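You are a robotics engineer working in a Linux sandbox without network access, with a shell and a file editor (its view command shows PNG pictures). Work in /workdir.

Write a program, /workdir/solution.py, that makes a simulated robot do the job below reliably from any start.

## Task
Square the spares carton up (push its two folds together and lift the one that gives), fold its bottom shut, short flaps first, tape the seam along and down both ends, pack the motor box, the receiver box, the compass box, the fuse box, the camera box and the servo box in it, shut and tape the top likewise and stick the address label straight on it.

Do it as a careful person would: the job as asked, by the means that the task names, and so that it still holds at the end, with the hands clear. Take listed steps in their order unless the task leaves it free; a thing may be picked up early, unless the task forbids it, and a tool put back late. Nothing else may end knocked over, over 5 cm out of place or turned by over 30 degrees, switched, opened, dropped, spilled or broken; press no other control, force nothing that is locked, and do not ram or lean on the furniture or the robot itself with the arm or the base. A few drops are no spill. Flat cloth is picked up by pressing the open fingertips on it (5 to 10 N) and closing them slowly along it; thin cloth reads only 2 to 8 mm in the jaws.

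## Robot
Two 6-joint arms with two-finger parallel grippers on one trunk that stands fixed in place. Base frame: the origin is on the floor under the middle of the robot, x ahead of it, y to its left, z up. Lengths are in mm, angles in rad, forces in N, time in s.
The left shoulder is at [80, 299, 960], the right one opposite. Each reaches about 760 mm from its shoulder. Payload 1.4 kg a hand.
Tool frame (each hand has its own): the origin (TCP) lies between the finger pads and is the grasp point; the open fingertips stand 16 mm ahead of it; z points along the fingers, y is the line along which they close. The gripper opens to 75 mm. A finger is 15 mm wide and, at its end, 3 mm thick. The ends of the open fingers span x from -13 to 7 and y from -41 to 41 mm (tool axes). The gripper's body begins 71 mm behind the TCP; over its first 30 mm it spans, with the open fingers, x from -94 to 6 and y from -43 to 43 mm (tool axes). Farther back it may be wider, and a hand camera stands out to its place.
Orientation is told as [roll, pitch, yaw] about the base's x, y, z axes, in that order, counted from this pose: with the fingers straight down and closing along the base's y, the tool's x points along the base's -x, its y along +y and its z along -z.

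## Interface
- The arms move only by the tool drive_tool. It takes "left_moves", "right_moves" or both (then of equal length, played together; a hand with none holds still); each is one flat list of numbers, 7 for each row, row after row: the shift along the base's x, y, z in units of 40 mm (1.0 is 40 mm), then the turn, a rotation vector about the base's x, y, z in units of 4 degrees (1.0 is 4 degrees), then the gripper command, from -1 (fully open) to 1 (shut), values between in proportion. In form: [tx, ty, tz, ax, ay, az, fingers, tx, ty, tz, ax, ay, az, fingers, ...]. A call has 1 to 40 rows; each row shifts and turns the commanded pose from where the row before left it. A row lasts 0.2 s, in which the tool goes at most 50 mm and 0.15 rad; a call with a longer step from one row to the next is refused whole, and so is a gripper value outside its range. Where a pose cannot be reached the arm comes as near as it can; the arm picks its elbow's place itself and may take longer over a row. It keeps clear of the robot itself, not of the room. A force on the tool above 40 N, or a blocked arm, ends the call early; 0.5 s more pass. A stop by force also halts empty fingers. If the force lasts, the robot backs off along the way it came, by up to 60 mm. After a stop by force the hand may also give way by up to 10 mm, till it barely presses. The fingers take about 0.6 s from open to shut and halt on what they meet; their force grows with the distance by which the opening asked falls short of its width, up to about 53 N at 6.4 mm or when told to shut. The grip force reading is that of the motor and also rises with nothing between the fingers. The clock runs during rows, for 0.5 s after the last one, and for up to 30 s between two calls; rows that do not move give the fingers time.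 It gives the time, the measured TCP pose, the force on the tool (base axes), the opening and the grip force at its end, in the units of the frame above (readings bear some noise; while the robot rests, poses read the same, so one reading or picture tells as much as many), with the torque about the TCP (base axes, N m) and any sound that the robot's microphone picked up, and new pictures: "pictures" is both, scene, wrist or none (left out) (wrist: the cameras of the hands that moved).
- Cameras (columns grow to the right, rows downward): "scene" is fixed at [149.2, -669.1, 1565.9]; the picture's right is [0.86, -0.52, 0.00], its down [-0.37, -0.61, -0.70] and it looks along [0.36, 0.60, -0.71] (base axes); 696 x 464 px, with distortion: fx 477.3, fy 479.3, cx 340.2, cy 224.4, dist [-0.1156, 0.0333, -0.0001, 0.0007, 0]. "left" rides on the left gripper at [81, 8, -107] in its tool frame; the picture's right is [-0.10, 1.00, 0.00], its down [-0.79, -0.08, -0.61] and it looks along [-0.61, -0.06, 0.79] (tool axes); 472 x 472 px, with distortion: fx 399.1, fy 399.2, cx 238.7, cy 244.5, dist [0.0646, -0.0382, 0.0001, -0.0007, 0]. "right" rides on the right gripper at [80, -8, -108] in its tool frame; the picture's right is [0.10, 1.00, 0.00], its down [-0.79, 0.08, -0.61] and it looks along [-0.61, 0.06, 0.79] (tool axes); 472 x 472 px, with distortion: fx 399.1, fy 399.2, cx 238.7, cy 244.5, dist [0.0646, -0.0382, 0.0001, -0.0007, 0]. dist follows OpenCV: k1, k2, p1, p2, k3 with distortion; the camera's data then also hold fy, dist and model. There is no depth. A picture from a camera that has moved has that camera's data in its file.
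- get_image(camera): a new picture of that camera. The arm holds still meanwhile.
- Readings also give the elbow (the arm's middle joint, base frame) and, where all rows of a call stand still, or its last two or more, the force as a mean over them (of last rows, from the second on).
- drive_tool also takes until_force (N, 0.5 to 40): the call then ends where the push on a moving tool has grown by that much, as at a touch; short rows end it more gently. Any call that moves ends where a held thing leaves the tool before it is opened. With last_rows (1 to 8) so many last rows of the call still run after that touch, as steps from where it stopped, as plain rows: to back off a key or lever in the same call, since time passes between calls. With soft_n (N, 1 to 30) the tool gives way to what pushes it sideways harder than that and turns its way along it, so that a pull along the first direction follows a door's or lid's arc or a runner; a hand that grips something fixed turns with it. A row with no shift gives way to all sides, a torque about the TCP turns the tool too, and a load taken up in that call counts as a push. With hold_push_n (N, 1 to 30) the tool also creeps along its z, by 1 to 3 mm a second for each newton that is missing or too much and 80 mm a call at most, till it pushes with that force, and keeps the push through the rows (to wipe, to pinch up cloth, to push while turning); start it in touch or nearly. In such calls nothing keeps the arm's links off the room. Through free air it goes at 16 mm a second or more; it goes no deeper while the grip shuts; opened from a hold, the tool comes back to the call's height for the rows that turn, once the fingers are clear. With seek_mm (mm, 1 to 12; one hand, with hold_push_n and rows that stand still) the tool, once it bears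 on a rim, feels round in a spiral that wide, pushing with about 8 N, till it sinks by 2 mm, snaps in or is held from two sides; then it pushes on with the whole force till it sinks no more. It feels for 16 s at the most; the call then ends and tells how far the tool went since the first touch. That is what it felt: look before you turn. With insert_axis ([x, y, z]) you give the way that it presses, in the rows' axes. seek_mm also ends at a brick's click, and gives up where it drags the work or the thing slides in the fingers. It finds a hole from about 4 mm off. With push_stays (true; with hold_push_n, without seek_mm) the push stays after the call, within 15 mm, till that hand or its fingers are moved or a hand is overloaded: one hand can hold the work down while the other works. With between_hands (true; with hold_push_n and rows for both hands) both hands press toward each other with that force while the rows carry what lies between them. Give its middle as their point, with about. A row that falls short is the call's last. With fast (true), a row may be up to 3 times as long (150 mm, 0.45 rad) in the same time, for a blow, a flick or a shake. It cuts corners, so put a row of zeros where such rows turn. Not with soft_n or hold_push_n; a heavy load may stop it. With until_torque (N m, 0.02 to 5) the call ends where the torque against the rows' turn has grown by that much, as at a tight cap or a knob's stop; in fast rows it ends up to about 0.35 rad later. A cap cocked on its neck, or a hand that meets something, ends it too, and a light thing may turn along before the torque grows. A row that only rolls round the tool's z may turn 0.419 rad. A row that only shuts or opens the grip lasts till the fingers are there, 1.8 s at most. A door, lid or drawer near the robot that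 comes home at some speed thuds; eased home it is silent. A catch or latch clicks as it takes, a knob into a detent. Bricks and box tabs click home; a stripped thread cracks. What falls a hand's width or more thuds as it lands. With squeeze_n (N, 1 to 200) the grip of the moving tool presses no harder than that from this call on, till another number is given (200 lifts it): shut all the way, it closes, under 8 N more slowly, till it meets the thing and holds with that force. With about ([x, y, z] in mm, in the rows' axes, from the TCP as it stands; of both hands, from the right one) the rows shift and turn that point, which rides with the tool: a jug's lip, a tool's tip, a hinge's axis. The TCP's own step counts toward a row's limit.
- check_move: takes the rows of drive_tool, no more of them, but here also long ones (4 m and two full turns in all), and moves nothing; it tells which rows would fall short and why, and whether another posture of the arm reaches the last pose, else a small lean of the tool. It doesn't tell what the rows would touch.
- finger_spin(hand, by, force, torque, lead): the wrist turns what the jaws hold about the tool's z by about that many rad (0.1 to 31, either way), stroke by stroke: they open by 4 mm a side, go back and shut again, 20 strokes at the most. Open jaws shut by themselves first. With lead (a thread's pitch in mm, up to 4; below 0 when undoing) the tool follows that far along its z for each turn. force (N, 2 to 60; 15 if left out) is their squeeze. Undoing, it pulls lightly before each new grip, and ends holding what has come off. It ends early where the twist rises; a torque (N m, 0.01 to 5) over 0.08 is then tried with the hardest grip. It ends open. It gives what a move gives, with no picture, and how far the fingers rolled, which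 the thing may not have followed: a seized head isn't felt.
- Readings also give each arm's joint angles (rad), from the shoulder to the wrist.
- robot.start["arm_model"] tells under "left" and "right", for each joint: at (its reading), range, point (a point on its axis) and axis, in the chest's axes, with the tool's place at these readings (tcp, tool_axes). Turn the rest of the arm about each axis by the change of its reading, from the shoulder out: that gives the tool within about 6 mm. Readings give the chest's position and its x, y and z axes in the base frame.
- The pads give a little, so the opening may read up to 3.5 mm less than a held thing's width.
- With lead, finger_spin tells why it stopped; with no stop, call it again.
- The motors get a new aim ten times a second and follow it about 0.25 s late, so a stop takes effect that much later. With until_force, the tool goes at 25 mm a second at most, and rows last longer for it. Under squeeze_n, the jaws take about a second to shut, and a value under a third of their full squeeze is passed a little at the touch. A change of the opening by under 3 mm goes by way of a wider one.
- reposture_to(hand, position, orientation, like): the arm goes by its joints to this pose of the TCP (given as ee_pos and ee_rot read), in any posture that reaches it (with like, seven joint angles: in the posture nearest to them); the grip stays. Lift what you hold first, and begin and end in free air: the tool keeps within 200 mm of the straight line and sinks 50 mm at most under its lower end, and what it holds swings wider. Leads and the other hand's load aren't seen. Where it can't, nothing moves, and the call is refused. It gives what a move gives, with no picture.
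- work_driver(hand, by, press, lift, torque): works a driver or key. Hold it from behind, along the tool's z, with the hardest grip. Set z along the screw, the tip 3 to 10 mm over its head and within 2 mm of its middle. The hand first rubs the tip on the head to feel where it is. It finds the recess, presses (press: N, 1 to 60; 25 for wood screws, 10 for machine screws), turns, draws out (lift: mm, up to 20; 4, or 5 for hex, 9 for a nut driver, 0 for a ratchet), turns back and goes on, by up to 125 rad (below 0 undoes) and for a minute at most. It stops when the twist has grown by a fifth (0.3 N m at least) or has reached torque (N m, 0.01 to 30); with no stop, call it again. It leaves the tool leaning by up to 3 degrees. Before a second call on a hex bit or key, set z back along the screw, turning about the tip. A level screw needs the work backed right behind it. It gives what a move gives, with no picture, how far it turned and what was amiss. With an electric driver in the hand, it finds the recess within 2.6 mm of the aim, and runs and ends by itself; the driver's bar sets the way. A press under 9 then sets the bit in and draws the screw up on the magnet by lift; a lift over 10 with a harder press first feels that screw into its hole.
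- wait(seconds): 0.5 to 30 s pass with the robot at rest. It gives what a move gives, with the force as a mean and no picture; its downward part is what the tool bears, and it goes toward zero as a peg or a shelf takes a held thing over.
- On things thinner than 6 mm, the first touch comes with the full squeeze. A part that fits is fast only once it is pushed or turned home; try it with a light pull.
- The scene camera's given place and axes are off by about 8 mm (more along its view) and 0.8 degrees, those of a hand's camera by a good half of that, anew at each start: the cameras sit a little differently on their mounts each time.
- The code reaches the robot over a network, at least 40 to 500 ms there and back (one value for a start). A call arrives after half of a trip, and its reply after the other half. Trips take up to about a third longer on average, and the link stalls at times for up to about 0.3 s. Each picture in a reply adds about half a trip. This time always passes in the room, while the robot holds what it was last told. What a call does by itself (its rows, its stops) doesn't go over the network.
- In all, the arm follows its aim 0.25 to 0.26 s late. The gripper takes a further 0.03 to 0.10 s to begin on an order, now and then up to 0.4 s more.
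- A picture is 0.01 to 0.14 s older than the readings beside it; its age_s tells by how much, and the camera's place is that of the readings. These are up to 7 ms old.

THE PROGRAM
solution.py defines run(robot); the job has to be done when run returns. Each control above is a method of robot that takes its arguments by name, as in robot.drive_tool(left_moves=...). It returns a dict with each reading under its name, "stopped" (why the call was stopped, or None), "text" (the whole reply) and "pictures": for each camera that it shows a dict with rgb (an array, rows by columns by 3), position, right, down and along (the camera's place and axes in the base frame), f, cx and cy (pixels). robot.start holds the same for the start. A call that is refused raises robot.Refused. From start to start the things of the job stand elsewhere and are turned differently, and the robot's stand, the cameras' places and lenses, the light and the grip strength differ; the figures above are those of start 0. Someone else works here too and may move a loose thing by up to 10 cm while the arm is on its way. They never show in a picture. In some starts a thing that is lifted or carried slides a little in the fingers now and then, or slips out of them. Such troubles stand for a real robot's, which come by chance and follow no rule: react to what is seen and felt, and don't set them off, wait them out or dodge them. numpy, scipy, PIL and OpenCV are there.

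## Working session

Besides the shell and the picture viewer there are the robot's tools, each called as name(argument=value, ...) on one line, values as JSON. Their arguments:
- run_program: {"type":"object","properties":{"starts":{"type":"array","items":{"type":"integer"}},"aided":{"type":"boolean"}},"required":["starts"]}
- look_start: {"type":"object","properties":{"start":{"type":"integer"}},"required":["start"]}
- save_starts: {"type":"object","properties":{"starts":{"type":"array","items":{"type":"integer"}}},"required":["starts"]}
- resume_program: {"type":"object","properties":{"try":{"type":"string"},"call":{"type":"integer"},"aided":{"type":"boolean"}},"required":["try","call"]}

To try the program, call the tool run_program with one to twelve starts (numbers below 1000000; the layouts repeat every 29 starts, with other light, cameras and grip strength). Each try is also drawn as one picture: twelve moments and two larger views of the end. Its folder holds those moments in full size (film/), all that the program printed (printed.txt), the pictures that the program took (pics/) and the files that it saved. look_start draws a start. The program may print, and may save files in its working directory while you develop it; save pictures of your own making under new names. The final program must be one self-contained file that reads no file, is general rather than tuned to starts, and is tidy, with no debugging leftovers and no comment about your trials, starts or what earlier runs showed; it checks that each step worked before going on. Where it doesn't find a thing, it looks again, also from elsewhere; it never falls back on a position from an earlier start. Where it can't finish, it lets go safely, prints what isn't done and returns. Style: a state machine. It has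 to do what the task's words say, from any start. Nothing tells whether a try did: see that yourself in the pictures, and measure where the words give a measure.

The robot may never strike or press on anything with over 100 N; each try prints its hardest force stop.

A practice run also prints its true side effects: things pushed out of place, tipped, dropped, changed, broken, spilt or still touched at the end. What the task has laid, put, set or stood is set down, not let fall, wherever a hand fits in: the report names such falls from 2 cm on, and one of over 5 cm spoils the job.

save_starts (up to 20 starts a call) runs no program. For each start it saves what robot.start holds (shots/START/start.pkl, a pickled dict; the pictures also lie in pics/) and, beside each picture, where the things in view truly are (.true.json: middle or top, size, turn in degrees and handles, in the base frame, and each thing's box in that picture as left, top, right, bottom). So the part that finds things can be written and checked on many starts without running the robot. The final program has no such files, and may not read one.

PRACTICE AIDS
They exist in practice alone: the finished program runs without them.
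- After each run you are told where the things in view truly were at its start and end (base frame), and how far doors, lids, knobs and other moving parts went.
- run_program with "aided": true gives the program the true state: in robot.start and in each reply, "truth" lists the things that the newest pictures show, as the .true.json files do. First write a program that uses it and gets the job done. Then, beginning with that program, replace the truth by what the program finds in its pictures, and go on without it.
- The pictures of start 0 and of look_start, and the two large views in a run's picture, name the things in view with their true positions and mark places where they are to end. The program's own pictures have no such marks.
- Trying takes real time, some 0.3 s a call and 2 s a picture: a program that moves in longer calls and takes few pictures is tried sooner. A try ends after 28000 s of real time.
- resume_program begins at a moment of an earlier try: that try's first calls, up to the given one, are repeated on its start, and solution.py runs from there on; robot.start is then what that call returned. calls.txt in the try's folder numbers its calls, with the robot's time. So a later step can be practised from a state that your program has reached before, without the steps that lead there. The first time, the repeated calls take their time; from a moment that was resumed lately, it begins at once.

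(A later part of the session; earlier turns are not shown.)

```bash
cd /workdir && cat src/a_core.py
```

```text
"""Erects, packs, tapes and labels the spares carton with two soft arms. Lengths in mm, forces in N."""
from collections import Counter
from contextlib import suppress
from dataclasses import dataclass, field, replace
from functools import cached_property
from itertools import product

import cv2
import numpy as np
from numpy import cos, sin, radians as rad
from numpy.linalg import norm
from scipy.ndimage import map_coordinates
from scipy.optimize import least_squares
from scipy.spatial.transform import Rotation

# ---------------------------------------------------------------- geometry

X, Y, Z = np.eye(3)
SIDE = {'left': 1.0, 'right': -1.0}
OTHER = {'left': 'right', 'right': 'left'}
TABLE = 740.0


class Trouble(Exception):
    """A step did not work out."""


def vec(*values):
    return np.array(values, float)


def unit(v):
    return np.asarray(v, float) / norm(v)


def turn(rotvec):
    return Rotation.from_rotvec(rotvec).as_matrix()


def turn_of(matrix):
    return Rotation.from_matrix(matrix).as_rotvec()


def heading(degrees):
    return vec(cos(rad(degrees)), sin(rad(degrees)), 0)


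def bearing(v):
    return np.degrees(np.arctan2(v[1], v[0]))


def wrap(degrees, period=360):
    return (degrees + period / 2) % period - period / 2


def swing(start, toward, degrees):
    """The direction `start` turned by so many degrees toward the perpendicular direction `toward`."""
    return start * cos(rad(degrees)) + toward * sin(rad(degrees))


def frame(z, x):
    z = unit(z)
    x = unit(x - z * (x @ z))
    return np.column_stack([x, np.cross(z, x), z])


def pointing(course, dip, roll=0.0):
    """Tool axes with the fingers along a bearing and dipped below level; without roll the camera hangs underneath."""
    z, x = (swing(heading(course), -Z, dip + more) for more in (0, 90))
    return frame(z, swing(x, np.cross(z, x), roll))


def about(axis, angles):
    """Rotation matrices about a coordinate axis, for an array of angles."""
    i, j = (axis + 1) % 3, (axis + 2) % 3
    out = np.zeros(np.shape(angles) + (3, 3))
    out[..., axis, axis] = 1
    out[..., i, i] = out[..., j, j] = cos(angles)
    out[..., j, i] = sin(angles)
    out[..., i, j] = -sin(angles)
    return out


CUBE = np.array(list(product((-1.0, 1.0), repeat=3)))
LATTICE = np.array(list(product(np.linspace(-1, 1, 7), repeat=3)))
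GLOBE = np.array([swing(heading(a), Z, e) for a in range(9, 360, 18) for e in (-89, -45, -1, 1, 45, 89)])


@dataclass
class Block:
    """A cuboid: its middle, its axes as columns, its half sizes, its colour and the radii by which it is rounded."""
    middle: np.ndarray
    axes: np.ndarray
    half: np.ndarray
    tint: str = ''
    radii: tuple = ()

    def distance(self, points):
        over = abs((points - self.middle) @ self.axes) - self.half
        return norm(np.maximum(over, 0), axis=-1) + np.minimum(over.max(-1), 0)

    def corners(self):
        local = np.sign(GLOBE) * (self.half - self.radii) + GLOBE * self.radii if self.radii else CUBE * self.half
        return self.middle + local @ self.axes.T

    def hides(self, eye, points):
        start, rays = (eye - self.middle) @ self.axes, (points - eye) @ self.axes + 1e-9
        near, far = np.sort([(-self.half - start) / rays, (self.half - start) / rays], axis=0)
        return np.maximum(near.max(-1), 0) < np.minimum(far.min(-1), 1 - 2 / norm(rays, axis=-1))


def block(middle, size, tint='', radii=()):
    return Block(vec(*middle), np.eye(3), vec(*size) / 2, tint, radii)


# ---------------------------------------------------------------- the arms

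JOINT_LOW = vec(-2.55, -1.536, 0.44, -1.536, -1.536, -2.059)
JOINT_HIGH = vec(2.55, 2.059, 3.054, 1.536, 1.536, 2.059)
STIFFNESS = vec(80, 80, 80, 10, 10, 10) * 1000
FRICTION = rad([0.2, 0.33, 0.42, 0.2, 0.3, 0.25])
STRIDE = vec(450, 450, 400, 260, 200, 150)
FLANGE = np.array([[0, 0, 1], [0, 1, 0], [-1, 0, 0.]])
FINGERS_DOWN = np.diag([-1.0, 1.0, -1.0])
TIP = vec(-3, 0, 16)
TRUNK = [block((0, 0, 832), (344, 910, 104)), *(block((60, 300 * sign, 920), (140, 130, 70)) for sign in (1, -1))]
FINGER_BALLS = [(x, y, z, r) for z, y, r, xs in [(12, 1, 4, (-9, 3)), (-4, 2, 6, (-16, -7, 1)), (-22, 4, 8, (-25, -13, -1)),
                                                 (-42, 7, 11, (-38, -21, -4)), (-63, 13, 14, (-80, -55, -31, -7))] for x in xs]


class Chain:
    """The links of an arm, given the errors of its six joint readings, of its foot's place and of its foot's tilt."""

    def __init__(self, side, errors=np.zeros(11)):
        self.side, self.offsets = side, errors[..., :6]
        self.foot = vec(60, 300 * SIDE[side], 960) + errors[..., 6:9]
        self.stand = about(0, errors[..., 9]) @ about(1, errors[..., 10])

    def links(self, q):
        """Places and axes of the shoulder, elbow, both wrist joints and the tool, for one or many postures."""
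        q = np.moveaxis(q + self.offsets, -1, 0)
        base = self.stand @ about(2, q[0])
        upper = base @ about(1, q[1])
        fore = upper @ about(1, q[2] - np.pi / 2)
        wrist = fore @ about(1, q[3])
        hand = wrist @ about(2, q[4]) @ about(0, q[5])
        axes = [upper, fore, wrist, hand, hand @ FLANGE]
        places = [self.foot + base @ vec(20, 0, 0)]
        for matrix, step in zip(axes, [(0, 0, 264), (245, 0, 60), (74, 0, 0), (166.35, 0, -44)]):
            places.append(places[-1] + matrix @ vec(*step))
        return places, axes

    def tool(self, q):
        places, axes = self.links(q)
        return places[-1], axes[-1]

    def posture(self, place, axes):
        """The joint readings for one or many tool poses, and the margin to the arm's limits (below zero: out of reach)."""
        w = np.moveaxis((place - 166.35 * axes[..., 2] - 44 * axes[..., 0] - self.foot) @ self.stand, -1, 0)
        yaw = np.arctan2(w[1], w[0])
        m = np.moveaxis(about(2, -yaw) @ self.stand.T @ axes @ FLANGE.T, (-2, -1), (0, 1))
        pitch = (np.arctan2(-m[2, 0], m[0, 0]) + 2) % (2 * np.pi) - 2
        r, z = np.hypot(w[0], w[1]) - 20 - 74 * cos(pitch), w[2] + 74 * sin(pitch)
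        upper, fore, reach = 264.0, np.hypot(245, 60), np.hypot(r, z)
        bend = np.arccos(np.clip((reach ** 2 - upper ** 2 - fore ** 2) / (2 * upper * fore), -1, 1))
        shoulder = np.arctan2(r, z) - np.arctan2(fore * sin(bend), upper + fore * cos(bend))
        elbow = bend + np.arctan2(60, 245)
        q = np.stack([yaw, shoulder, elbow, pitch - shoulder - elbow + np.pi / 2,
                      np.arcsin(np.clip(m[1, 0], -1, 1)), np.arctan2(-m[1, 2], m[1, 1])], -1) - self.offsets
        return q, np.minimum(joint_margin(q), (upper + fore - reach - 4) / 100)

    def torques(self, q, point, force):
        """What the joints must give, in one or many postures, for a force that is exerted at a point of the tool frame."""
        places, axes = self.links(q)
        spot, level = places[-1] + axes[-1] @ point, axes[0][..., 1]
        joints = zip([self.foot, *places[:4], places[3]], [Z, level, level, level, axes[2][..., 2], axes[3][..., 0]])
        return np.stack([np.cross(shaft, spot - pivot) @ force for pivot, shaft in joints], -1)

    def balls(self, q, opening, extra=()):
        """Balls (middles, radii) that cover the arm, and what it holds, in each of the postures q."""
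        hand = [(x, s * (opening / 2 + y), z, r) for x, y, z, r in FINGER_BALLS for s in (1, -1)]
        hand += [(x, y, -85, 16) for x in (-78, -44, -10) for y in (-28, 28)]
        hand += [(-44, 0, z, 31) for z in (-110, -145, -180)]
        hand += [(x, 8 * SIDE[self.side], -112, r) for x, r in [(5, 7), (25, 7), (45, 7), (65, 7), (86, 18)]]
        groups = [[(0, 0, z, r) for z, r in [(60, 50), (120, 34), (160, 34), (200, 34), (264, 52)]],
                  [(x, 0, 60, r) for x, r in [(35, 42), (95, 30), (140, 30), (185, 30), (245, 44)]],
                  [(40, 0, 45, 30), (74, 0, 65, 36)], [], hand + list(extra)]
        groups = [np.reshape(group, (-1, 4)) for group in groups]
        middles = [place[:, None] + group[:, :3] @ matrix.swapaxes(1, 2)
                   for place, matrix, group in zip(*self.links(np.atleast_2d(q)), groups)]
        return np.concatenate(middles, 1), np.concatenate(groups)[:, 3]


def joint_margin(q):
    return np.minimum(q - JOINT_LOW, JOINT_HIGH - q).min(-1)


@dataclass
class Aim:
    """Where a tool is to be, how far it is open, the force that it is to exert at a point of its frame, and how fast it may come."""
    place: np.ndarray
    axes: np.ndarray
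    opening: float = 0.0
    force: np.ndarray = field(default_factory=lambda: np.zeros(3))
    point: np.ndarray = field(default_factory=lambda: TIP)
    speed: float = np.inf

    @staticmethod
    def at(spot, axes, opening=0.0, force=(0, 0, 0), point=TIP):
        return Aim(spot - axes @ point, axes, opening, vec(*force), point)

    @staticmethod
    def touching(spot, normal, axes, press=0.0, opening=0.0):
        """The fingertips' foremost corner on a surface with the given outward normal."""
        x, y, _ = normal @ axes
        return Aim.at(spot, axes, opening, -press * normal, TIP - vec(8 * np.clip(3 * x, -1, 1), 2 * y + opening / 2 * np.clip(10 * y, -1, 1), 0))

    @property
    def spot(self):
        return self.place + self.axes @ self.point

    def shifted(self, by):
        return replace(self, place=self.place + by, force=np.zeros(3))

    def backed(self, distance):
        return self.shifted(-distance * self.axes[:, 2])

    def opened(self, opening):
        return replace(self, opening=opening)

    def pushing(self, force):
        return replace(self, force=force)

    def gently(self):
        return replace(self, speed=25)

    def toward(self, goal, share):
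        axes = turn(turn_of(goal.axes @ self.axes.T) * share) @ self.axes
        start = self.place + self.axes @ goal.point
        return Aim.at(start + (goal.spot - start) * share, axes, goal.opening,
                      self.force + (goal.force - self.force) * share, goal.point)


@dataclass
class Load:
    """What a hand holds: its weight, its centre of mass and balls that cover it, in the tool frame."""
    weight: float = 0.0
    middle: np.ndarray = field(default_factory=lambda: np.zeros(3))
    balls: tuple = ()


class Arm:
    """One arm: its readings, what it was last told, and its chain of links as drawn and as it truly is."""

    def __init__(self, side, reply):
        self.side = side
        self.chain = self.nominal = Chain(side)
        self.load = Load()
        self.read(reply)
        self.adopt_reading()

    def read(self, reply):
        a, s = reply[self.side + '_joint angles'], -SIDE[self.side]
        self.joints = vec(s * a[0], a[1], a[3], a[4], -s * (a[5] - np.pi / 2), s * a[6])
        self.read_pose = (vec(*reply[self.side + '_ee_pos']),
                          Rotation.from_euler('xyz', reply[self.side + '_ee_rot']).as_matrix() @ FINGERS_DOWN)
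        self.force = vec(*reply[self.side + '_ft_force'])
        self.width = reply[self.side + '_width']
        self.squeeze = reply[self.side + '_grip_force']

    def adopt_reading(self):
        self.told, self.wanted, self.drag = self.read_pose, self.joints, np.zeros(6)
        self.aim = self.now()

    def now(self):
        return self.aim_of(self.joints, 0.0 if self.squeeze > 3 else self.width)

    def aim_of(self, q, opening):
        return Aim(*self.chain.tool(q), opening)

    def posture(self, aim):
        return self.chain.posture(aim.place, aim.axes)[0]

    def motors(self, aim):
        """The joint command with which the soft arm rests at the aim, and its margin to the limits."""
        q, margin = self.chain.posture(aim.place, aim.axes)
        loads = [(aim.point, aim.force), (self.load.middle, self.load.weight * Z)]
        command = q + sum(self.chain.torques(q, point, force) / STIFFNESS for point, force in loads if force.any())
        return command, np.minimum(margin, joint_margin(command))

    def step(self, aim):
        """The shift and turn that take the arm on to the aim, with a lead against its joints' friction."""
        q = self.motors(aim)[0]
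        self.drag = np.clip(self.drag + q - self.wanted, -FRICTION, FRICTION)
        place, axes = self.nominal.tool(np.clip(q + self.drag, JOINT_LOW + 0.005, JOINT_HIGH - 0.005))
        step = np.r_[place - self.told[0], turn_of(axes @ self.told[1].T)]
        self.told, self.wanted, self.aim = (place, axes), q, aim
        return step

    def learn_droop(self, share):
        """Takes a share of what the hand lacks of its aim, in free air, into the commands from now on."""
        aim, now = self.aim_of(self.posture(self.aim), 0), self.now()
        shift, angle = aim.place - now.place, turn_of(aim.axes @ now.axes.T)
        self.told = self.told[0] - share * shift, turn(-share * angle) @ self.told[1]

    def reached(self):
        """Where the aim's spot has truly got to."""
        return replace(self.now(), point=self.aim.point).spot

    def margin(self, aim):
        """How far the command for an aim stays from the joints' limits and from the trunk; below zero it cannot be given."""
        q, margin = self.motors(aim)
        middles, radii = self.nominal.balls(q, aim.opening)
        room = np.min([(b.distance(middles) - radii)[:, 5:].min(1) for b in TRUNK], 0)
        return np.minimum(margin, room.reshape(np.shape(margin)) / 100)

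    def room(self, aim, blocks):
        """How far the arm stays from its limits and, but for its fingers, from the table and the blocks."""
        middles, radii = self.chain.balls(self.posture(aim), aim.opening)
        gaps = np.min([middles[..., 2] - TABLE, *(b.distance(middles) for b in blocks)], 0) - radii
        return np.minimum(150 * self.margin(aim), gaps[:, radii > 10].min(1))

    def eased(self, aim, most=45, margin=0.04):
        """The aim, pitched about its spot by as little as brings it within reach."""
        axis, tried = np.cross(Z, heading(np.degrees(self.posture(aim)[0]))), []
        for degrees in sorted(range(-most, most + 1), key=abs):
            pitched = Aim.at(aim.spot, turn(axis * rad(degrees)) @ aim.axes, aim.opening, aim.force, aim.point)
            tried.append((self.margin(pitched), pitched))
            if tried[-1][0] >= margin:
                break
        return max(tried, key=lambda pair: pair[0])[1]


class Mover:
    """Drives both arms along straight lines or along planned ways round the things on the table."""

    def __init__(self, robot):
        self.robot = robot
        self.arms = {side: Arm(side, robot.start) for side in SIDE}
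        self.left, self.right = self.arms['left'], self.arms['right']
        self.random = np.random.default_rng(0)
        self.heard = []

    def obstacles(self):
        return TRUNK

    def send(self, **arguments):
        reply = self.robot.drive_tool(**arguments)
        for arm in self.arms.values():
            arm.read(reply)
        self.heard += (reply.get('heard') or '').replace(',', ' ').split()
        return reply

    def play(self, rows, **options):
        """Sends rows of aims (one dict by side for each row), forty to a call."""
        moves = {side + '_moves': [] for side in rows[0]}
        for row in rows:
            steps = {side: self.arms[side].step(aim) for side, aim in row.items()}
            parts = 1 + int(max(max(norm(step[:3]) / 49, norm(step[3:]) / 0.148) for step in steps.values()))
            for side, step in steps.items():
                moves[side + '_moves'] += np.r_[step[:3] / 40 / parts, step[3:] / rad(4) / parts, 1 - row[side].opening / 37.5].tolist() * parts
        for first in range(0, max(map(len, moves.values())), 40 * 7):
            reply = self.send(**{key: numbers[first:first + 40 * 7] for key, numbers in moves.items()}, **options)
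            if reply['stopped'] or 'out of reach' in reply['text']:
                for side in rows[0]:
                    self.arms[side].adopt_reading()
                raise Trouble('a move ended early: ' + str(reply['stopped'] or 'out of reach'))

    def rows_for(self, side, start, goal, speed):
        """How many rows a hand needs from one aim to the next, as a real number."""
        arm = self.arms[side]
        places, axes = arm.nominal.tool([arm.motors(start.toward(goal, share))[0] for share in np.linspace(0, 1, 5)])
        shift = norm(np.diff(places, axis=0), axis=1).max()
        angle = norm(turn_of(axes[1:] @ axes[:-1].swapaxes(1, 2)), axis=1).max()
        return 4 * max(shift / (min(speed, goal.speed) * 0.2), angle / min(0.135, 0.04 + speed / 1800))

    def move(self, speed=120, rest=0, squeeze=None, **ways):
        """Moves hands straight from aim to aim; two ways of equal length keep in step at every aim."""
        ways = {side: [self.arms[side].aim, *(way if isinstance(way, list) else [way])] for side, way in ways.items()}
        costs = {side: np.array([self.rows_for(side, a, b, speed) + 1e-3 for a, b in zip(way, way[1:])])
                 for side, way in ways.items()}
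        if len({len(way) for way in ways.values()}) == 1:
            costs = dict.fromkeys(ways, np.max(list(costs.values()), 0))
        count = int(max(cost.sum() for cost in costs.values())) + 1
        rows = [{} for _ in range(count)]
        for side, way in ways.items():
            marks = np.r_[0, np.cumsum(costs[side])]
            for row, t in zip(rows, np.interp(np.arange(1, count + 1) / count, marks / marks[-1], range(len(way)))):
                i = min(int(t), len(way) - 2)
                row[side] = way[i].toward(way[i + 1], t - i)
        self.play(rows + rows[-1:] * rest, **({'squeeze_n': squeeze} if squeeze else {}))

    def fingers(self, side, opening, rest=2, squeeze=None):
        self.move(rest=rest, squeeze=squeeze, **{side: self.arms[side].aim.opened(opening)})

    def gaps(self, side, q, opening, blocks, laden=True):
        """For each posture and each ball of an arm, its distance from the table, the blocks and the other arm; and the radii."""
        arm, other = self.arms[side], self.arms[OTHER[side]]
        middles, radii = arm.chain.balls(q, opening, arm.load.balls if laden else ())
        gap = middles[..., 2] - TABLE
        for b in blocks:
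            gap = np.minimum(gap, b.distance(middles))
        (theirs,), sizes = other.chain.balls(other.posture(other.aim), other.aim.opening, other.load.balls)
        squares = (middles ** 2).sum(-1)[..., None] - 2 * middles @ theirs.T + (theirs ** 2).sum(-1)
        return (np.minimum(gap, (np.sqrt(abs(squares)) - sizes - 12).min(-1)) - radii)[:, 1:], radii[1:]

    def slack(self, side, aims, blocks):
        """For each aim, the room that the arm keeps from its limits and from the blocks; thin parts need less of it."""
        arm = self.arms[side]
        q, margin = arm.chain.posture(np.array([aim.place for aim in aims]), np.array([aim.axes for aim in aims]))
        room, within = 150 * margin, margin > 0
        gaps, radii = self.gaps(side, q[within], aims[0].opening, blocks, laden=False)
        room[within] = np.minimum(room[within], (gaps * (0.7 + 8 / radii)).min(1))
        return room

    def roomy(self, side, aim, blocks=(), most=30):
        """The aim, turned about its spot by as little as keeps the arm well within its limits and clear of the blocks."""
        arm, best = self.arms[side], np.zeros(3)
        for scale in most * 0.4 ** np.arange(3):
            turns = best + scale * LATTICE
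            turns = turns[norm(turns, axis=1) <= most]
            room = arm.room(Aim.at(aim.spot, turn(rad(turns)) @ aim.axes, aim.opening, aim.force, aim.point), blocks)
            best = turns[np.argmax(np.minimum(room, 14) + 2 * np.minimum(room, 6) - norm(turns, axis=1) / 3)]
        return Aim.at(aim.spot, turn(rad(best)) @ aim.axes, aim.opening, aim.force, aim.point)

    def plan(self, side, goal, room=28):
        """A way in joint space to the goal that keeps clear of everything known: two random trees, then short cuts."""
        arm, blocks = self.arms[side], self.obstacles()
        low, high = np.maximum(JOINT_LOW + 0.1, vec(-1.4, -0.7, 0.7, -9, -9, -9)), np.minimum(JOINT_HIGH - 0.1, vec(1.4, 1.3, 9, 9, 9, 9))
        ends = np.array([arm.posture(arm.aim), arm.posture(goal)])
        scale = np.maximum(STRIDE, 250 * (arm.load.weight > 2))
        at_ends = self.gaps(side, ends, goal.opening, blocks)[0]

        def free(a, b):
            q = np.linspace(a, b, int(norm((b - a) * scale) / 14) + 2)
            from_ends = norm((q[:, None] - ends) * scale, axis=-1)
            needed = np.minimum(room, (at_ends - 42 / room + room / 230 * from_ends[..., None]).min(1))
            return all((self.gaps(side, q[k::3], goal.opening, blocks)[0] >= needed[k::3]).all() for k in range(min(3, len(q))))

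        way = list(ends) if free(*ends) else None
        trees = [[[ends[0]]], [[ends[1]]]]
        for attempt in range(500 if way is None else 0):
            centre = ends[0] + (ends[1] - ends[0]) * self.random.choice([0, 1, self.random.random()])
            spread = self.random.uniform(15, 90 + attempt)
            q = np.clip(centre + spread * (self.random.normal(size=6) - vec(0, 0.6, 0.4, 0, 0, 0)) / scale, low, high)
            reached = []
            for tree in trees:
                branch = min(tree, key=lambda path: norm((path[-1] - q) * scale))
                if free(branch[-1], q):
                    tree.append(branch + [q])
                    reached.append(branch)
            if len(reached) == 2:
                way = reached[0] + [q] + reached[1][::-1]
                break
        if way is None and room > 7:
            return self.plan(side, goal, room // 2)
        if way is None:
            raise Trouble(f'no free way for the {side} arm')
        for _ in range(40):
            if len(way) > 2:
                i, j = sorted(self.random.choice(len(way) - 1, 2, replace=False))
                a, b = (way[k] + (way[k + 1] - way[k]) * self.random.choice([end, self.random.random()]) for k, end in [(i, 0), (j, 1)])
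                if free(a, b):
                    way = way[:i + 1] + [a, b] + way[j + 1:]
                    way = way[:1] + [q for before, q in zip(way, way[1:]) if norm(q - before) > 1e-9]
        steps = [q for a, b in zip(way, way[1:]) for q in np.linspace(a, b, int(norm((b - a) * scale) / 45) + 2)[1:]]
        return [arm.aim_of(q, goal.opening) for q in steps[:-1]] + [goal]

    def travel(self, **goals):
        """Takes the hands through free air to their goals, one after the other."""
        for side, goal in goals.items():
            if self.arms[side].margin(goal) < 0:
                raise Trouble(f'a place is out of reach of the {side} arm')
            self.move(speed=220, **{side: self.plan(side, goal)})
            self.arms[side].learn_droop(0.5)

    def home_in(self, *sides):
        """Makes up for what hands in free air still lack of their aims."""
        for _ in range(2):
            astray = {side: self.arms[side].aim for side in sides if norm(self.arms[side].reached() - self.arms[side].aim.spot) > 1.5}
            for side in astray:
                self.arms[side].learn_droop(0.9)
            if astray:
                self.move(rest=1, **astray)
```

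```bash
cd /workdir && cat src/b_things.py src/d_bench.py
```

```text
from a_core import *  # build: skip


# ---------------------------------------------------------------- the things

WALLS = ('front', 'right', 'back', 'left')
FLAPS = [(wall, end) for end in (-1, 1) for wall in WALLS]
FLAP, CARD = 80.0, 3.0
BOXES = {'motor': ((46, 46, 38), 'orange'), 'receiver': ((58, 38, 24), 'purple'), 'compass': ((50, 50, 28), 'yellow'),
         'fuse': ((56, 36, 26), 'red'), 'camera': ((56, 44, 36), 'blue'), 'servo': ((60, 48, 28), 'green')}
SHAPES = {name: [block((0, 0, size[2] / 2), size, tint)] for name, (size, tint) in BOXES.items()}
SHAPES['gun'] = [block((-229, 33, 1), (130, 22, 32.5), 'red', (6, 6, 6)), block((-104, 59, 25.5), (74, 74, 1), 'red', (37, 37, 0)),
                 block((-104, 59, 0.5), (106, 106, 50), 'tape', (53, 53, 0)), block((-3, 8, 0), (32, 42, 44)),
                 Block(vec(-34, 39, 0.5), about(2, rad(27.5)), vec(0.2, 50, 24.5), 'tape')]
SHAPES['label'] = [block((0, 0, 0), (114, 76, 0.2), 'white')]
SHAPES['feeder'] = [block((30, 0, -38), (110, 118, 74), 'dark'), *SHAPES['label']]
SHEET_UP = swing(Z, X, 29)
SHAPES['sheet'] = [Block(150 * SHEET_UP + 40 * np.cross(Y, SHEET_UP), frame(SHEET_UP, X), vec(48, 220, 160))]
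SHEET_PROBES = {tint: np.array([left * Y + up * SHEET_UP for left, up in spots]) for tint, spots in {
    'ink': [(143, 222), (43, 230), (-55, 230), (-153, 230), (146, 138), (48, 140), (-50, 132), (125, 45), (80, 45), (-70, 62), (-125, 62)],
    'paper': [(97, 228), (-8, 228), (-102, 228), (60, 187), (-120, 140), (-170, 140), (175, 50), (25, 50), (-20, 50), (-175, 50), (60, 95)]}.items()}
SHAPES['unknown'] = [block((500, 0, 30), (1000, 1800, 100)), block((770, 0, 160), (400, 660, 400))]
BALLS = {name: [(*corner * (vec(*size) / 2 - 9) + size[2] / 2 * Z, 12) for corner in CUBE] for name, (size, _) in BOXES.items()}
BALLS['gun'] = [*((x, y, z, r) for x, y, r in [(0, 0, 14), (-11, 16, 12), (-45, 20, 18)] for z in (-14, 14)),
                *((*vec(-104, 59, 0) + 28 * heading(a), 32) for a in range(0, 360, 60)), *((x, 33, 0, 19) for x in range(-170, -290, -22))]
BALLS['label'] = [(x, y, 0, 22) for x in (-10, 38) for y in (-20, 20)]


@dataclass
class Thing:
    """Something rigid: its name, the place of its origin and its axes as columns."""
    name: str
    place: np.ndarray
    axes: np.ndarray

    @cached_property
    def blocks(self):
        return [replace(b, middle=self.at(*b.middle), axes=self.axes @ b.axes) for b in SHAPES[self.name]]

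    def at(self, *local):
        return self.place + self.axes @ vec(*local)

    def varied(self, change):
        """The thing, shifted along its own axes and turned about them (in degrees)."""
        return replace(self, place=self.at(*change[:3]), axes=self.axes @ turn(rad(change[3:6])))

    @property
    def middle(self):
        return self.at(-141, 50, 0) if self.name == 'gun' else self.blocks[0].middle if self.name in BOXES else self.place

    def likes(self):
        """The thing in each of the ways to name its sides that cannot be told apart."""
        period = 360 if self.name not in BOXES else 90 if np.ptp(BOXES[self.name][0][:2]) == 0 else 180
        return [self.slid(self.middle, degrees) for degrees in range(0, 360, period)]

    def balls(self):
        balls = np.array(BALLS[self.name])
        return self.place + balls[:, :3] @ self.axes.T, balls[:, 3]

    def slid(self, middle, degrees):
        """The thing with its middle at another place of the same height, turned about the vertical."""
        spin = turn(Z * rad(degrees))
        return replace(self, place=vec(*middle[:2], self.middle[2]) + spin @ (self.place - self.middle), axes=spin @ self.axes)


@dataclass
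class Carton(Thing):
    """Its origin is its middle; its axes run along the front wall, from bottom to top and from front to back."""
    shear: float = 90.0
    flaps: np.ndarray = field(default_factory=lambda: np.zeros(8))

    @property
    def seam(self):
        return bearing(-self.axes[:, 0])

    @property
    def lying(self):
        return self.axes[2, 2] > 0.5

    def rolled(self, degrees):
        return replace(self, axes=self.axes @ about(0, -rad(degrees)))

    def lifted(self, height):
        """The carton with its lowest corner so high over the table."""
        return replace(self, place=self.place + (TABLE + height - min(b.corners()[:, 2].min() for b in self.blocks)) * Z)

    def lid(self):
        """Of the standing carton: the middle of its upper end, and the ways along its seam and across it."""
        return self.place + 50.5 * Z, heading(self.seam), heading(self.seam - 90)

    def folded(self, long=None, short=None):
        flaps = self.flaps.copy()
        for first, angle in [(4, long), (5, short)]:
            flaps[first::2] = flaps[first::2] if angle is None else angle
        return replace(self, flaps=flaps)

    def wall(self, name):
        """Middle of a wall's inner face, its outward normal, its half length and its half height."""
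        u, _, w = self.axes.T
        side, normal = swing(u, w, self.shear), swing(u, w, self.shear - 90)
        shift, out = {'front': (-80 * side, -w), 'back': (80 * side, w), 'left': (-110 * u, -normal), 'right': (110 * u, normal)}[name]
        return (self.place + shift, out, *((110, 50.5) if name in ('front', 'back') else (80, 47)))

    @cached_property
    def blocks(self):
        """The four walls, the four bottom flaps and the four top flaps."""
        up, found = self.axes[:, 1], {}
        for name in WALLS:
            middle, out, length, height = self.wall(name)
            middle, along = middle + out * CARD / 2, np.cross(up, out)
            found[name] = Block(middle, np.array([along, up, out]).T, vec(length, height, CARD / 2), 'card')
            for end in (-1, 1):
                reach, face = (swing(up * end, -out, self.flaps[FLAPS.index((name, end))] + more) for more in (0, 90))
                found[name, end] = Block(middle + up * end * height + reach * FLAP / 2, np.array([along, reach, face]).T,
                                         vec(length - 3, FLAP / 2, CARD / 2), 'card')
        return [found[key] for key in (*WALLS, *FLAPS)]

    def varied(self, change):
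        """As any thing, and sheared and with its flaps turned; lying, it keeps its front wall at the same height."""
        shear, moved = self.shear + change[6], super().varied(change)
        rise = 80 * (sin(rad(shear)) - sin(rad(self.shear))) * self.axes[2, 2] * Z
        return replace(moved, place=moved.place + rise, shear=shear, flaps=self.flaps + change[7:])


def standing(place, seam, lower):
    """The carton upright, its seam along a bearing, on its open (0) or shut (90) lower flaps, with the upper ones open."""
    height = TABLE + (131 if lower == 0 else 54)
    axes = np.column_stack([-heading(seam), Z, heading(seam + 90)])
    return Carton('carton', vec(*place[:2], height), axes, 90.0, np.repeat([float(lower), 0.0], 4))


@dataclass
class Grip:
    """How a hand holds a thing: the tool's place and axes in the thing's frame, and the width between the jaws."""
    place: np.ndarray
    axes: np.ndarray
    width: float

    @staticmethod
    def of(thing, aim, width):
        return Grip((aim.place - thing.place) @ thing.axes, thing.axes.T @ aim.axes, width)

    def on(self, thing, opening=0.0, force=(0, 0, 0)):
        """The hand's aim for a pose of the thing; its spot is the thing's origin."""
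        return Aim.at(thing.place, thing.axes @ self.axes, opening, force, -self.place @ self.axes)

    def squared(self):
        """The grip once the jaws have turned the thing square to them."""
        spin = turn(-Z * rad(wrap(bearing(self.axes[:, 1]), 90)))
        return replace(self, place=spin @ self.place, axes=spin @ self.axes)

    def thing(self, name, aim):
        axes = aim.axes @ self.axes.T
        return Thing(name, aim.place - axes @ self.place, axes)

    def load(self, name):
        weight, middle = (4.6, vec(-122, 42, 0)) if name == 'gun' else (0.6 * (name in BOXES), 15 * Z)
        balls = [(*(vec(*ball[:3]) - self.place) @ self.axes, ball[3]) for ball in BALLS[name]]
        return Load(weight, (middle - self.place) @ self.axes, balls)
from c_sight import *  # build: skip


# ---------------------------------------------------------------- finding, taking and setting down

SURVEY = [(210, 470, 940, -20, 50, -60), (200, 440, 910, -50, 50, -30), (490, 250, 1020, -70, 60, 40), (430, 70, 940, 0, 80, 20),
          (280, 100, 880, -50, 60, -30), (340, 200, 910, 50, 50, 30), (220, 510, 970, -40, 70, -20)]
ON_TABLE = vec(30, 30, 0, 0, 0, 20)
SQUEEZE = {'left': 16, 'right': 200}
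CARRY_HEIGHT = {'left': 45, 'right': 130}
FLAT_HEIGHT, FLAT_SHEAR = TABLE + 6.1, 2.2
HAUNTS = [(Thing('sheet', vec(720, 30, TABLE), np.eye(3)), (160, 280), 15),
          (Carton('carton', vec(450, 80, FLAT_HEIGHT), turn(-Z * np.pi / 2), FLAT_SHEAR), (250, 250), 180),
          (Thing('gun', vec(600, -330, TABLE + 29), np.eye(3)), (220, 220), 50),
          (Thing('feeder', vec(500, -450, TABLE + 75), np.eye(3)), (250, 200), 50),
          *((Thing(name, vec(490, 290, TABLE), np.eye(3)), (300, 330), 180) for name in BOXES)]


def mirrored(side, x, y, z, course, dip, roll):
    """An open hand's aim, given as for the left hand."""
    return Aim.at(vec(x, y * SIDE[side], z), pointing(course * SIDE[side], dip, roll * SIDE[side]), 75)


def doubt_of(thing):
    """How far a thing on the table may be from a guess, in each of its ways to vary."""
    if thing.name != 'carton':
        return ON_TABLE
    if thing.shear < 5:
        return np.r_[ON_TABLE, [0.3] * 9]
    if thing.lying:
        return np.r_[ON_TABLE, 15, [2] * 8]
    return np.r_[30, 0.5, 30, 0, 20, 0, 8, [2] * 4, np.where(thing.flaps[4:] > 75, 3, 12)]


@dataclass
class Hold:
    """A thing in a hand: how it lay before, and how it is gripped."""
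    lay: Thing
    grip: Grip


class Bench(Mover):
    """Keeps track of where the things are, looks for them and moves them about."""

    def __init__(self, robot):
        super().__init__(robot)
        self.sight = Sight()
        self.things = {'unknown': Thing('unknown', TABLE * Z, np.eye(3))}
        self.held = {}
        self.guesses = []
        self.casts = {camera: [] for camera in DOUBTS}
        self.surveyed = [View(camera, picture, self.arms, self.casts[camera]) for camera, picture in robot.start['pictures'].items()]

    def obstacles(self, *but):
        return [*TRUNK, *(b for name, thing in self.things.items() if name not in but for b in thing.blocks)]

    def rest(self, *sides):
        self.travel(**{side: mirrored(side, 290, 400, 990, -15, 62, 0) for side in sides})

    def view(self, camera):
        view = View(camera, self.robot.get_image(camera=camera)['pictures'][camera], self.arms, self.casts[camera])
        view.settle(self.sight.errors)
        return view

    def gaze(self, side, target, distance, dips=(35, 65), afresh=False):
        """A picture from the nearest pose (or, afresh, from any) in which a hand's camera has the target in free view."""
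        arm, blocks = self.arms[side], self.obstacles()
        point = MOUNTS[side][0] + distance * swing(Z, -X, 23)
        aims = [Aim.at(target, pointing(bearing(target - arm.chain.foot) + course, dip, roll) @ about(1, rad(23)), 75, point=point)
                for course, dip, roll in self.random.uniform((-90, dips[0], -90), (90, dips[1], 90), (700, 3))]
        eyes = np.array([aim.place + aim.axes @ MOUNTS[side][0] for aim in aims])
        hidden = sum(b.hides(target, eyes) for thing in self.things.values() if norm(thing.middle - target) > 60 for b in thing.blocks)
        effort = self.random.uniform(0, 5, len(aims)) if afresh else self.effort(side, aims)
        self.travel(**{side: aims[np.argmax(np.minimum(self.slack(side, aims, blocks), 25) - 20 * (hidden > 0) - effort)]})
        return self.view(side)

    def effort(self, side, aims):
        """Roughly the seconds that it takes to get to each aim."""
        arm = self.arms[side]
        q = arm.chain.posture(np.array([aim.place for aim in aims]), np.array([aim.axes for aim in aims]))[0]
        return 1.5 * norm(q - arm.joints, axis=1)

    def look_round(self, askew):
        """Takes pictures of the whole table with both hands."""
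        self.travel(right=mirrored('right', *SURVEY[-1]))
        for side in SIDE:
            for pose in SURVEY:
                self.travel(**{side: self.arms[side].eased(mirrored(side, *pose + vec(0, 0, 0, askew, 0, 0)))})
                self.surveyed.append(self.view(side))
        self.surveyed.append(self.view('scene'))

    def search(self, views, reaches):
        """Looks for every thing all over its part of the table; gives those that show well."""
        found = {}
        for thing, span, degrees in HAUNTS:
            shun = [b for other in found.values() for b in other.blocks]
            for askew in (0, 25, -25):
                guess = self.sight.seek(thing, views, span, degrees, shun)
                if thing.name == 'sheet':
                    support = max(self.sight.showing(guess, view) for view in views)
                else:
                    finding, = self.sight.fit(views, [(guess.slid(guess.middle, askew), doubt_of(guess))], found.values(), reaches)
                    guess, support = finding.thing, finding.support
                if support > 0.5:
                    found[thing.name] = guess
                    break
        return found

    def take_stock(self):
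        """Finds the things in the survey's pictures, and from them the errors of the arms and the cameras."""
        views, sight = self.surveyed, Sight()
        self.sight = sight
        by_camera = {camera: [view for view in views if view.camera == camera] for camera in DOUBTS}
        for side in SIDE:
            sight.find_tips(side, by_camera[side])
        for view in views:
            view.settle(sight.errors)
        known = [thing for thing in self.search(by_camera['scene'], (5, 3, 3)).values() if thing.name != 'sheet']
        if not known:
            raise Trouble('nothing shows in the scene camera')
        for side in SIDE:
            sight.align(side, by_camera[side], known)
        sight.fit(views, [(thing, doubt_of(thing)) for thing in known], reaches=(16, 12, 8, 5), calibrate=True)
        found = self.search(views, (16, 12, 8, 5, 3))
        missing = [thing.name for thing, *_ in HAUNTS if thing.name not in found]
        if missing:
            raise Trouble('not found: ' + ', '.join(missing))
        carton = found['carton']
        found['carton'] = max([carton, carton.slid(carton.place, 180)], key=lambda guess: slit_contrast(guess, views))
        findings = sight.fit(views, [(thing, doubt_of(thing)) for thing in found.values()], reaches=(8, 5, 3, 3), calibrate=True)
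        self.things = {finding.thing.name: finding.thing for finding in findings}
        for side, arm in self.arms.items():
            arm.chain = true_chain(side, sight.errors[side])
            arm.aim = arm.aim_of(arm.wanted, arm.aim.opening)

    def locate(self, views, guesses, spans=(0, 40, 130), enough=0.7):
        """The best fit to the views at or near one of the guesses at a thing, or None; it is kept as the thing's place."""
        others = [thing for name, thing in self.things.items() if name != guesses[0].name]

        def fitted(start, *reaches):
            return self.sight.fit(views, [(start, doubt_of(start))], others, (*reaches, 8, 5, 3, 3))[0]

        for span in spans:
            best = max(fitted(self.sight.seek(guess, views, (span, span), span / 2) if span else guess, 24, 16, 12) for guess in guesses)
            for x, y, degrees in self.random.normal(size=(6, 3)) * (4, 4, 1.5):
                if 0.5 < best.support < 0.96:
                    best = max(best, fitted(best.thing.slid(best.thing.middle + (x, y, 0), degrees)))
            if best.support > enough and best.count > 12 and best.doubt[:3].max() < 4:
                self.things[best.thing.name] = best.thing
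                return best.thing

    def find(self, side, name, views=()):
        """Looks for a thing in the given pictures, and then from other places."""
        known = self.things[name]
        found = views and self.locate(views, [known], (0, 40))
        for attempt in range(4):
            if found:
                return found
            found = self.locate([self.gaze(side, known.middle, 280, afresh=attempt > 0), self.view('scene')], [known], (0, 130, 250))
        raise Trouble(f'the {name} is not to be seen')

    def expect(self, carton, *others):
        """Notes how the carton should come out of a step, and how else it might."""
        self.things['carton'], self.guesses = carton, [carton, *others]

    def find_carton(self):
        """Measures the carton with all three cameras, unless nothing has happened to it since it was last measured."""
        views = []
        for enough, spans in [(0.86, (0, 40)), (0.75, (0, 40, 130)), (0.7, (0, 40, 130, 250))]:
            if self.guesses:
                views = [*views[-3:], *(self.gaze(side, self.guesses[0].place, 340, afresh=bool(views)) for side in SIDE), self.view('scene')]
                if self.locate(views, self.guesses, spans, enough):
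                    self.guesses = []
        if self.guesses:
            raise Trouble('the carton does not look as it should')
        return self.things['carton']

    def above(self, side, aim, height):
        return self.arms[side].eased(aim.backed(20).shifted(height * Z))

    def best_grip(self, side, thing, grips):
        """Of grips with their drawbacks, the best one: the room that it has, the thing named to suit it, and the grip."""
        options = [(like, grip, drawback) for like in thing.likes() for grip, drawback in grips]
        aims = [grip.on(like, 75) for like, grip, _ in options]
        slack = self.slack(side, aims, self.obstacles(thing.name))
        best = np.argmax(2 * np.minimum(slack, 7) + np.minimum(slack, 18) / 2 - self.effort(side, aims) - [option[2] for option in options])
        return slack[best], *options[best][:2]

    def pick(self, side, name, grips):
        """Goes over a thing, makes sure that it still lies there, grips it and lifts it."""
        arm = self.arms[side]
        for _ in range(4):
            slack, thing, grip = self.best_grip(side, self.things[name], grips)
            if slack < 1:
                raise Trouble(f'no room to grip the {name}')
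            self.travel(**{side: self.above(side, grip.on(thing, 75), 45)})
            self.things[name] = thing
            seen = self.find(side, name, [self.view(side)])
            aim = grip.on(seen, 75)
            over = self.above(side, aim, 45)
            if norm(over.place - arm.aim.place) < 15 and norm(turn_of(over.axes @ arm.aim.axes.T)) < 0.25:
                break
        else:
            raise Trouble(f'the {name} does not stay in its place')
        self.move(speed=90, rest=1, **{side: [self.above(side, aim, 25), aim.toward(over, 0.2), aim.gently()]})
        self.fingers(side, 0, 3, SQUEEZE[side])
        if abs(arm.width - grip.width) > 6:
            self.fingers(side, min(arm.width + 14, 75))
            self.move(**{side: over.opened(arm.aim.opening)})
            raise Trouble(f'the {name} is not squarely in the jaws')
        self.held[side], arm.load = Hold(self.things.pop(name), grip.squared()), grip.squared().load(name)
        self.move(speed=70, **{side: [arm.eased(arm.aim.shifted(20 * Z), 4), self.above(side, arm.aim, CARRY_HEIGHT[side])]})
        self.regard_hold(side)

    def check_hold(self, side):
        hold = self.held[side]
        if abs(self.arms[side].width - hold.grip.width) > 8:
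            raise Trouble(f'the {hold.lay.name} has slipped out of the jaws')

    def regard_hold(self, side, *cameras):
        """Measures how the held thing sits in the jaws; it may have slid in them or pivoted between the pads."""
        arm, hold = self.arms[side], self.held[side]
        self.check_hold(side)
        views, across = [self.view(camera) for camera in (side, 'scene', *cameras)], abs(hold.grip.axes[:, 1])
        doubt, findings = np.r_[8 - 7 * across, 0.5 + 6 * across], []
        for pivots in [(0, 7, -7), (16, -16), (30, -30, 50, -50)]:
            for pivot in pivots:
                guess = replace(hold.grip, axes=hold.grip.axes @ about(1, rad(pivot))).thing(hold.lay.name, arm.now())
                finding, = self.sight.fit(views, [(guess, doubt)], self.things.values(), (28, 18, 12, 8, 5, 3, 3))
                grip = Grip.of(finding.thing, arm.now(), hold.grip.width)
                findings.append((finding.support - min(norm(turn_of(grip.axes @ hold.grip.axes.T)), 0.25) * 0.8, grip))
            worth, grip = max(findings, key=lambda pair: pair[0])
            if worth > 0.75:
                break
        if worth > 0.58:
            hold.grip = grip
        return hold.grip

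    def put(self, side, goal):
        """Sets the held thing down in the given pose and takes the hand off it."""
        arm = self.arms[side]
        self.travel(**{side: self.above(side, self.held[side].grip.on(goal), CARRY_HEIGHT[side])})
        aim = self.regard_hold(side).on(goal)
        self.move(speed=70, **{side: [arm.eased(aim.shifted(10 * Z)), arm.eased(aim.shifted(-2 * Z), margin=0.01).gently()]})
        self.release(side, goal, 75)
        self.move(**{side: self.above(side, arm.aim, 45)})

    def release(self, side, thing, opening):
        arm = self.arms[side]
        arm.load = Load()
        self.move(rest=1, **{side: arm.aim})
        self.fingers(side, opening, 3)
        del self.held[side]
        self.things[thing.name] = thing
```

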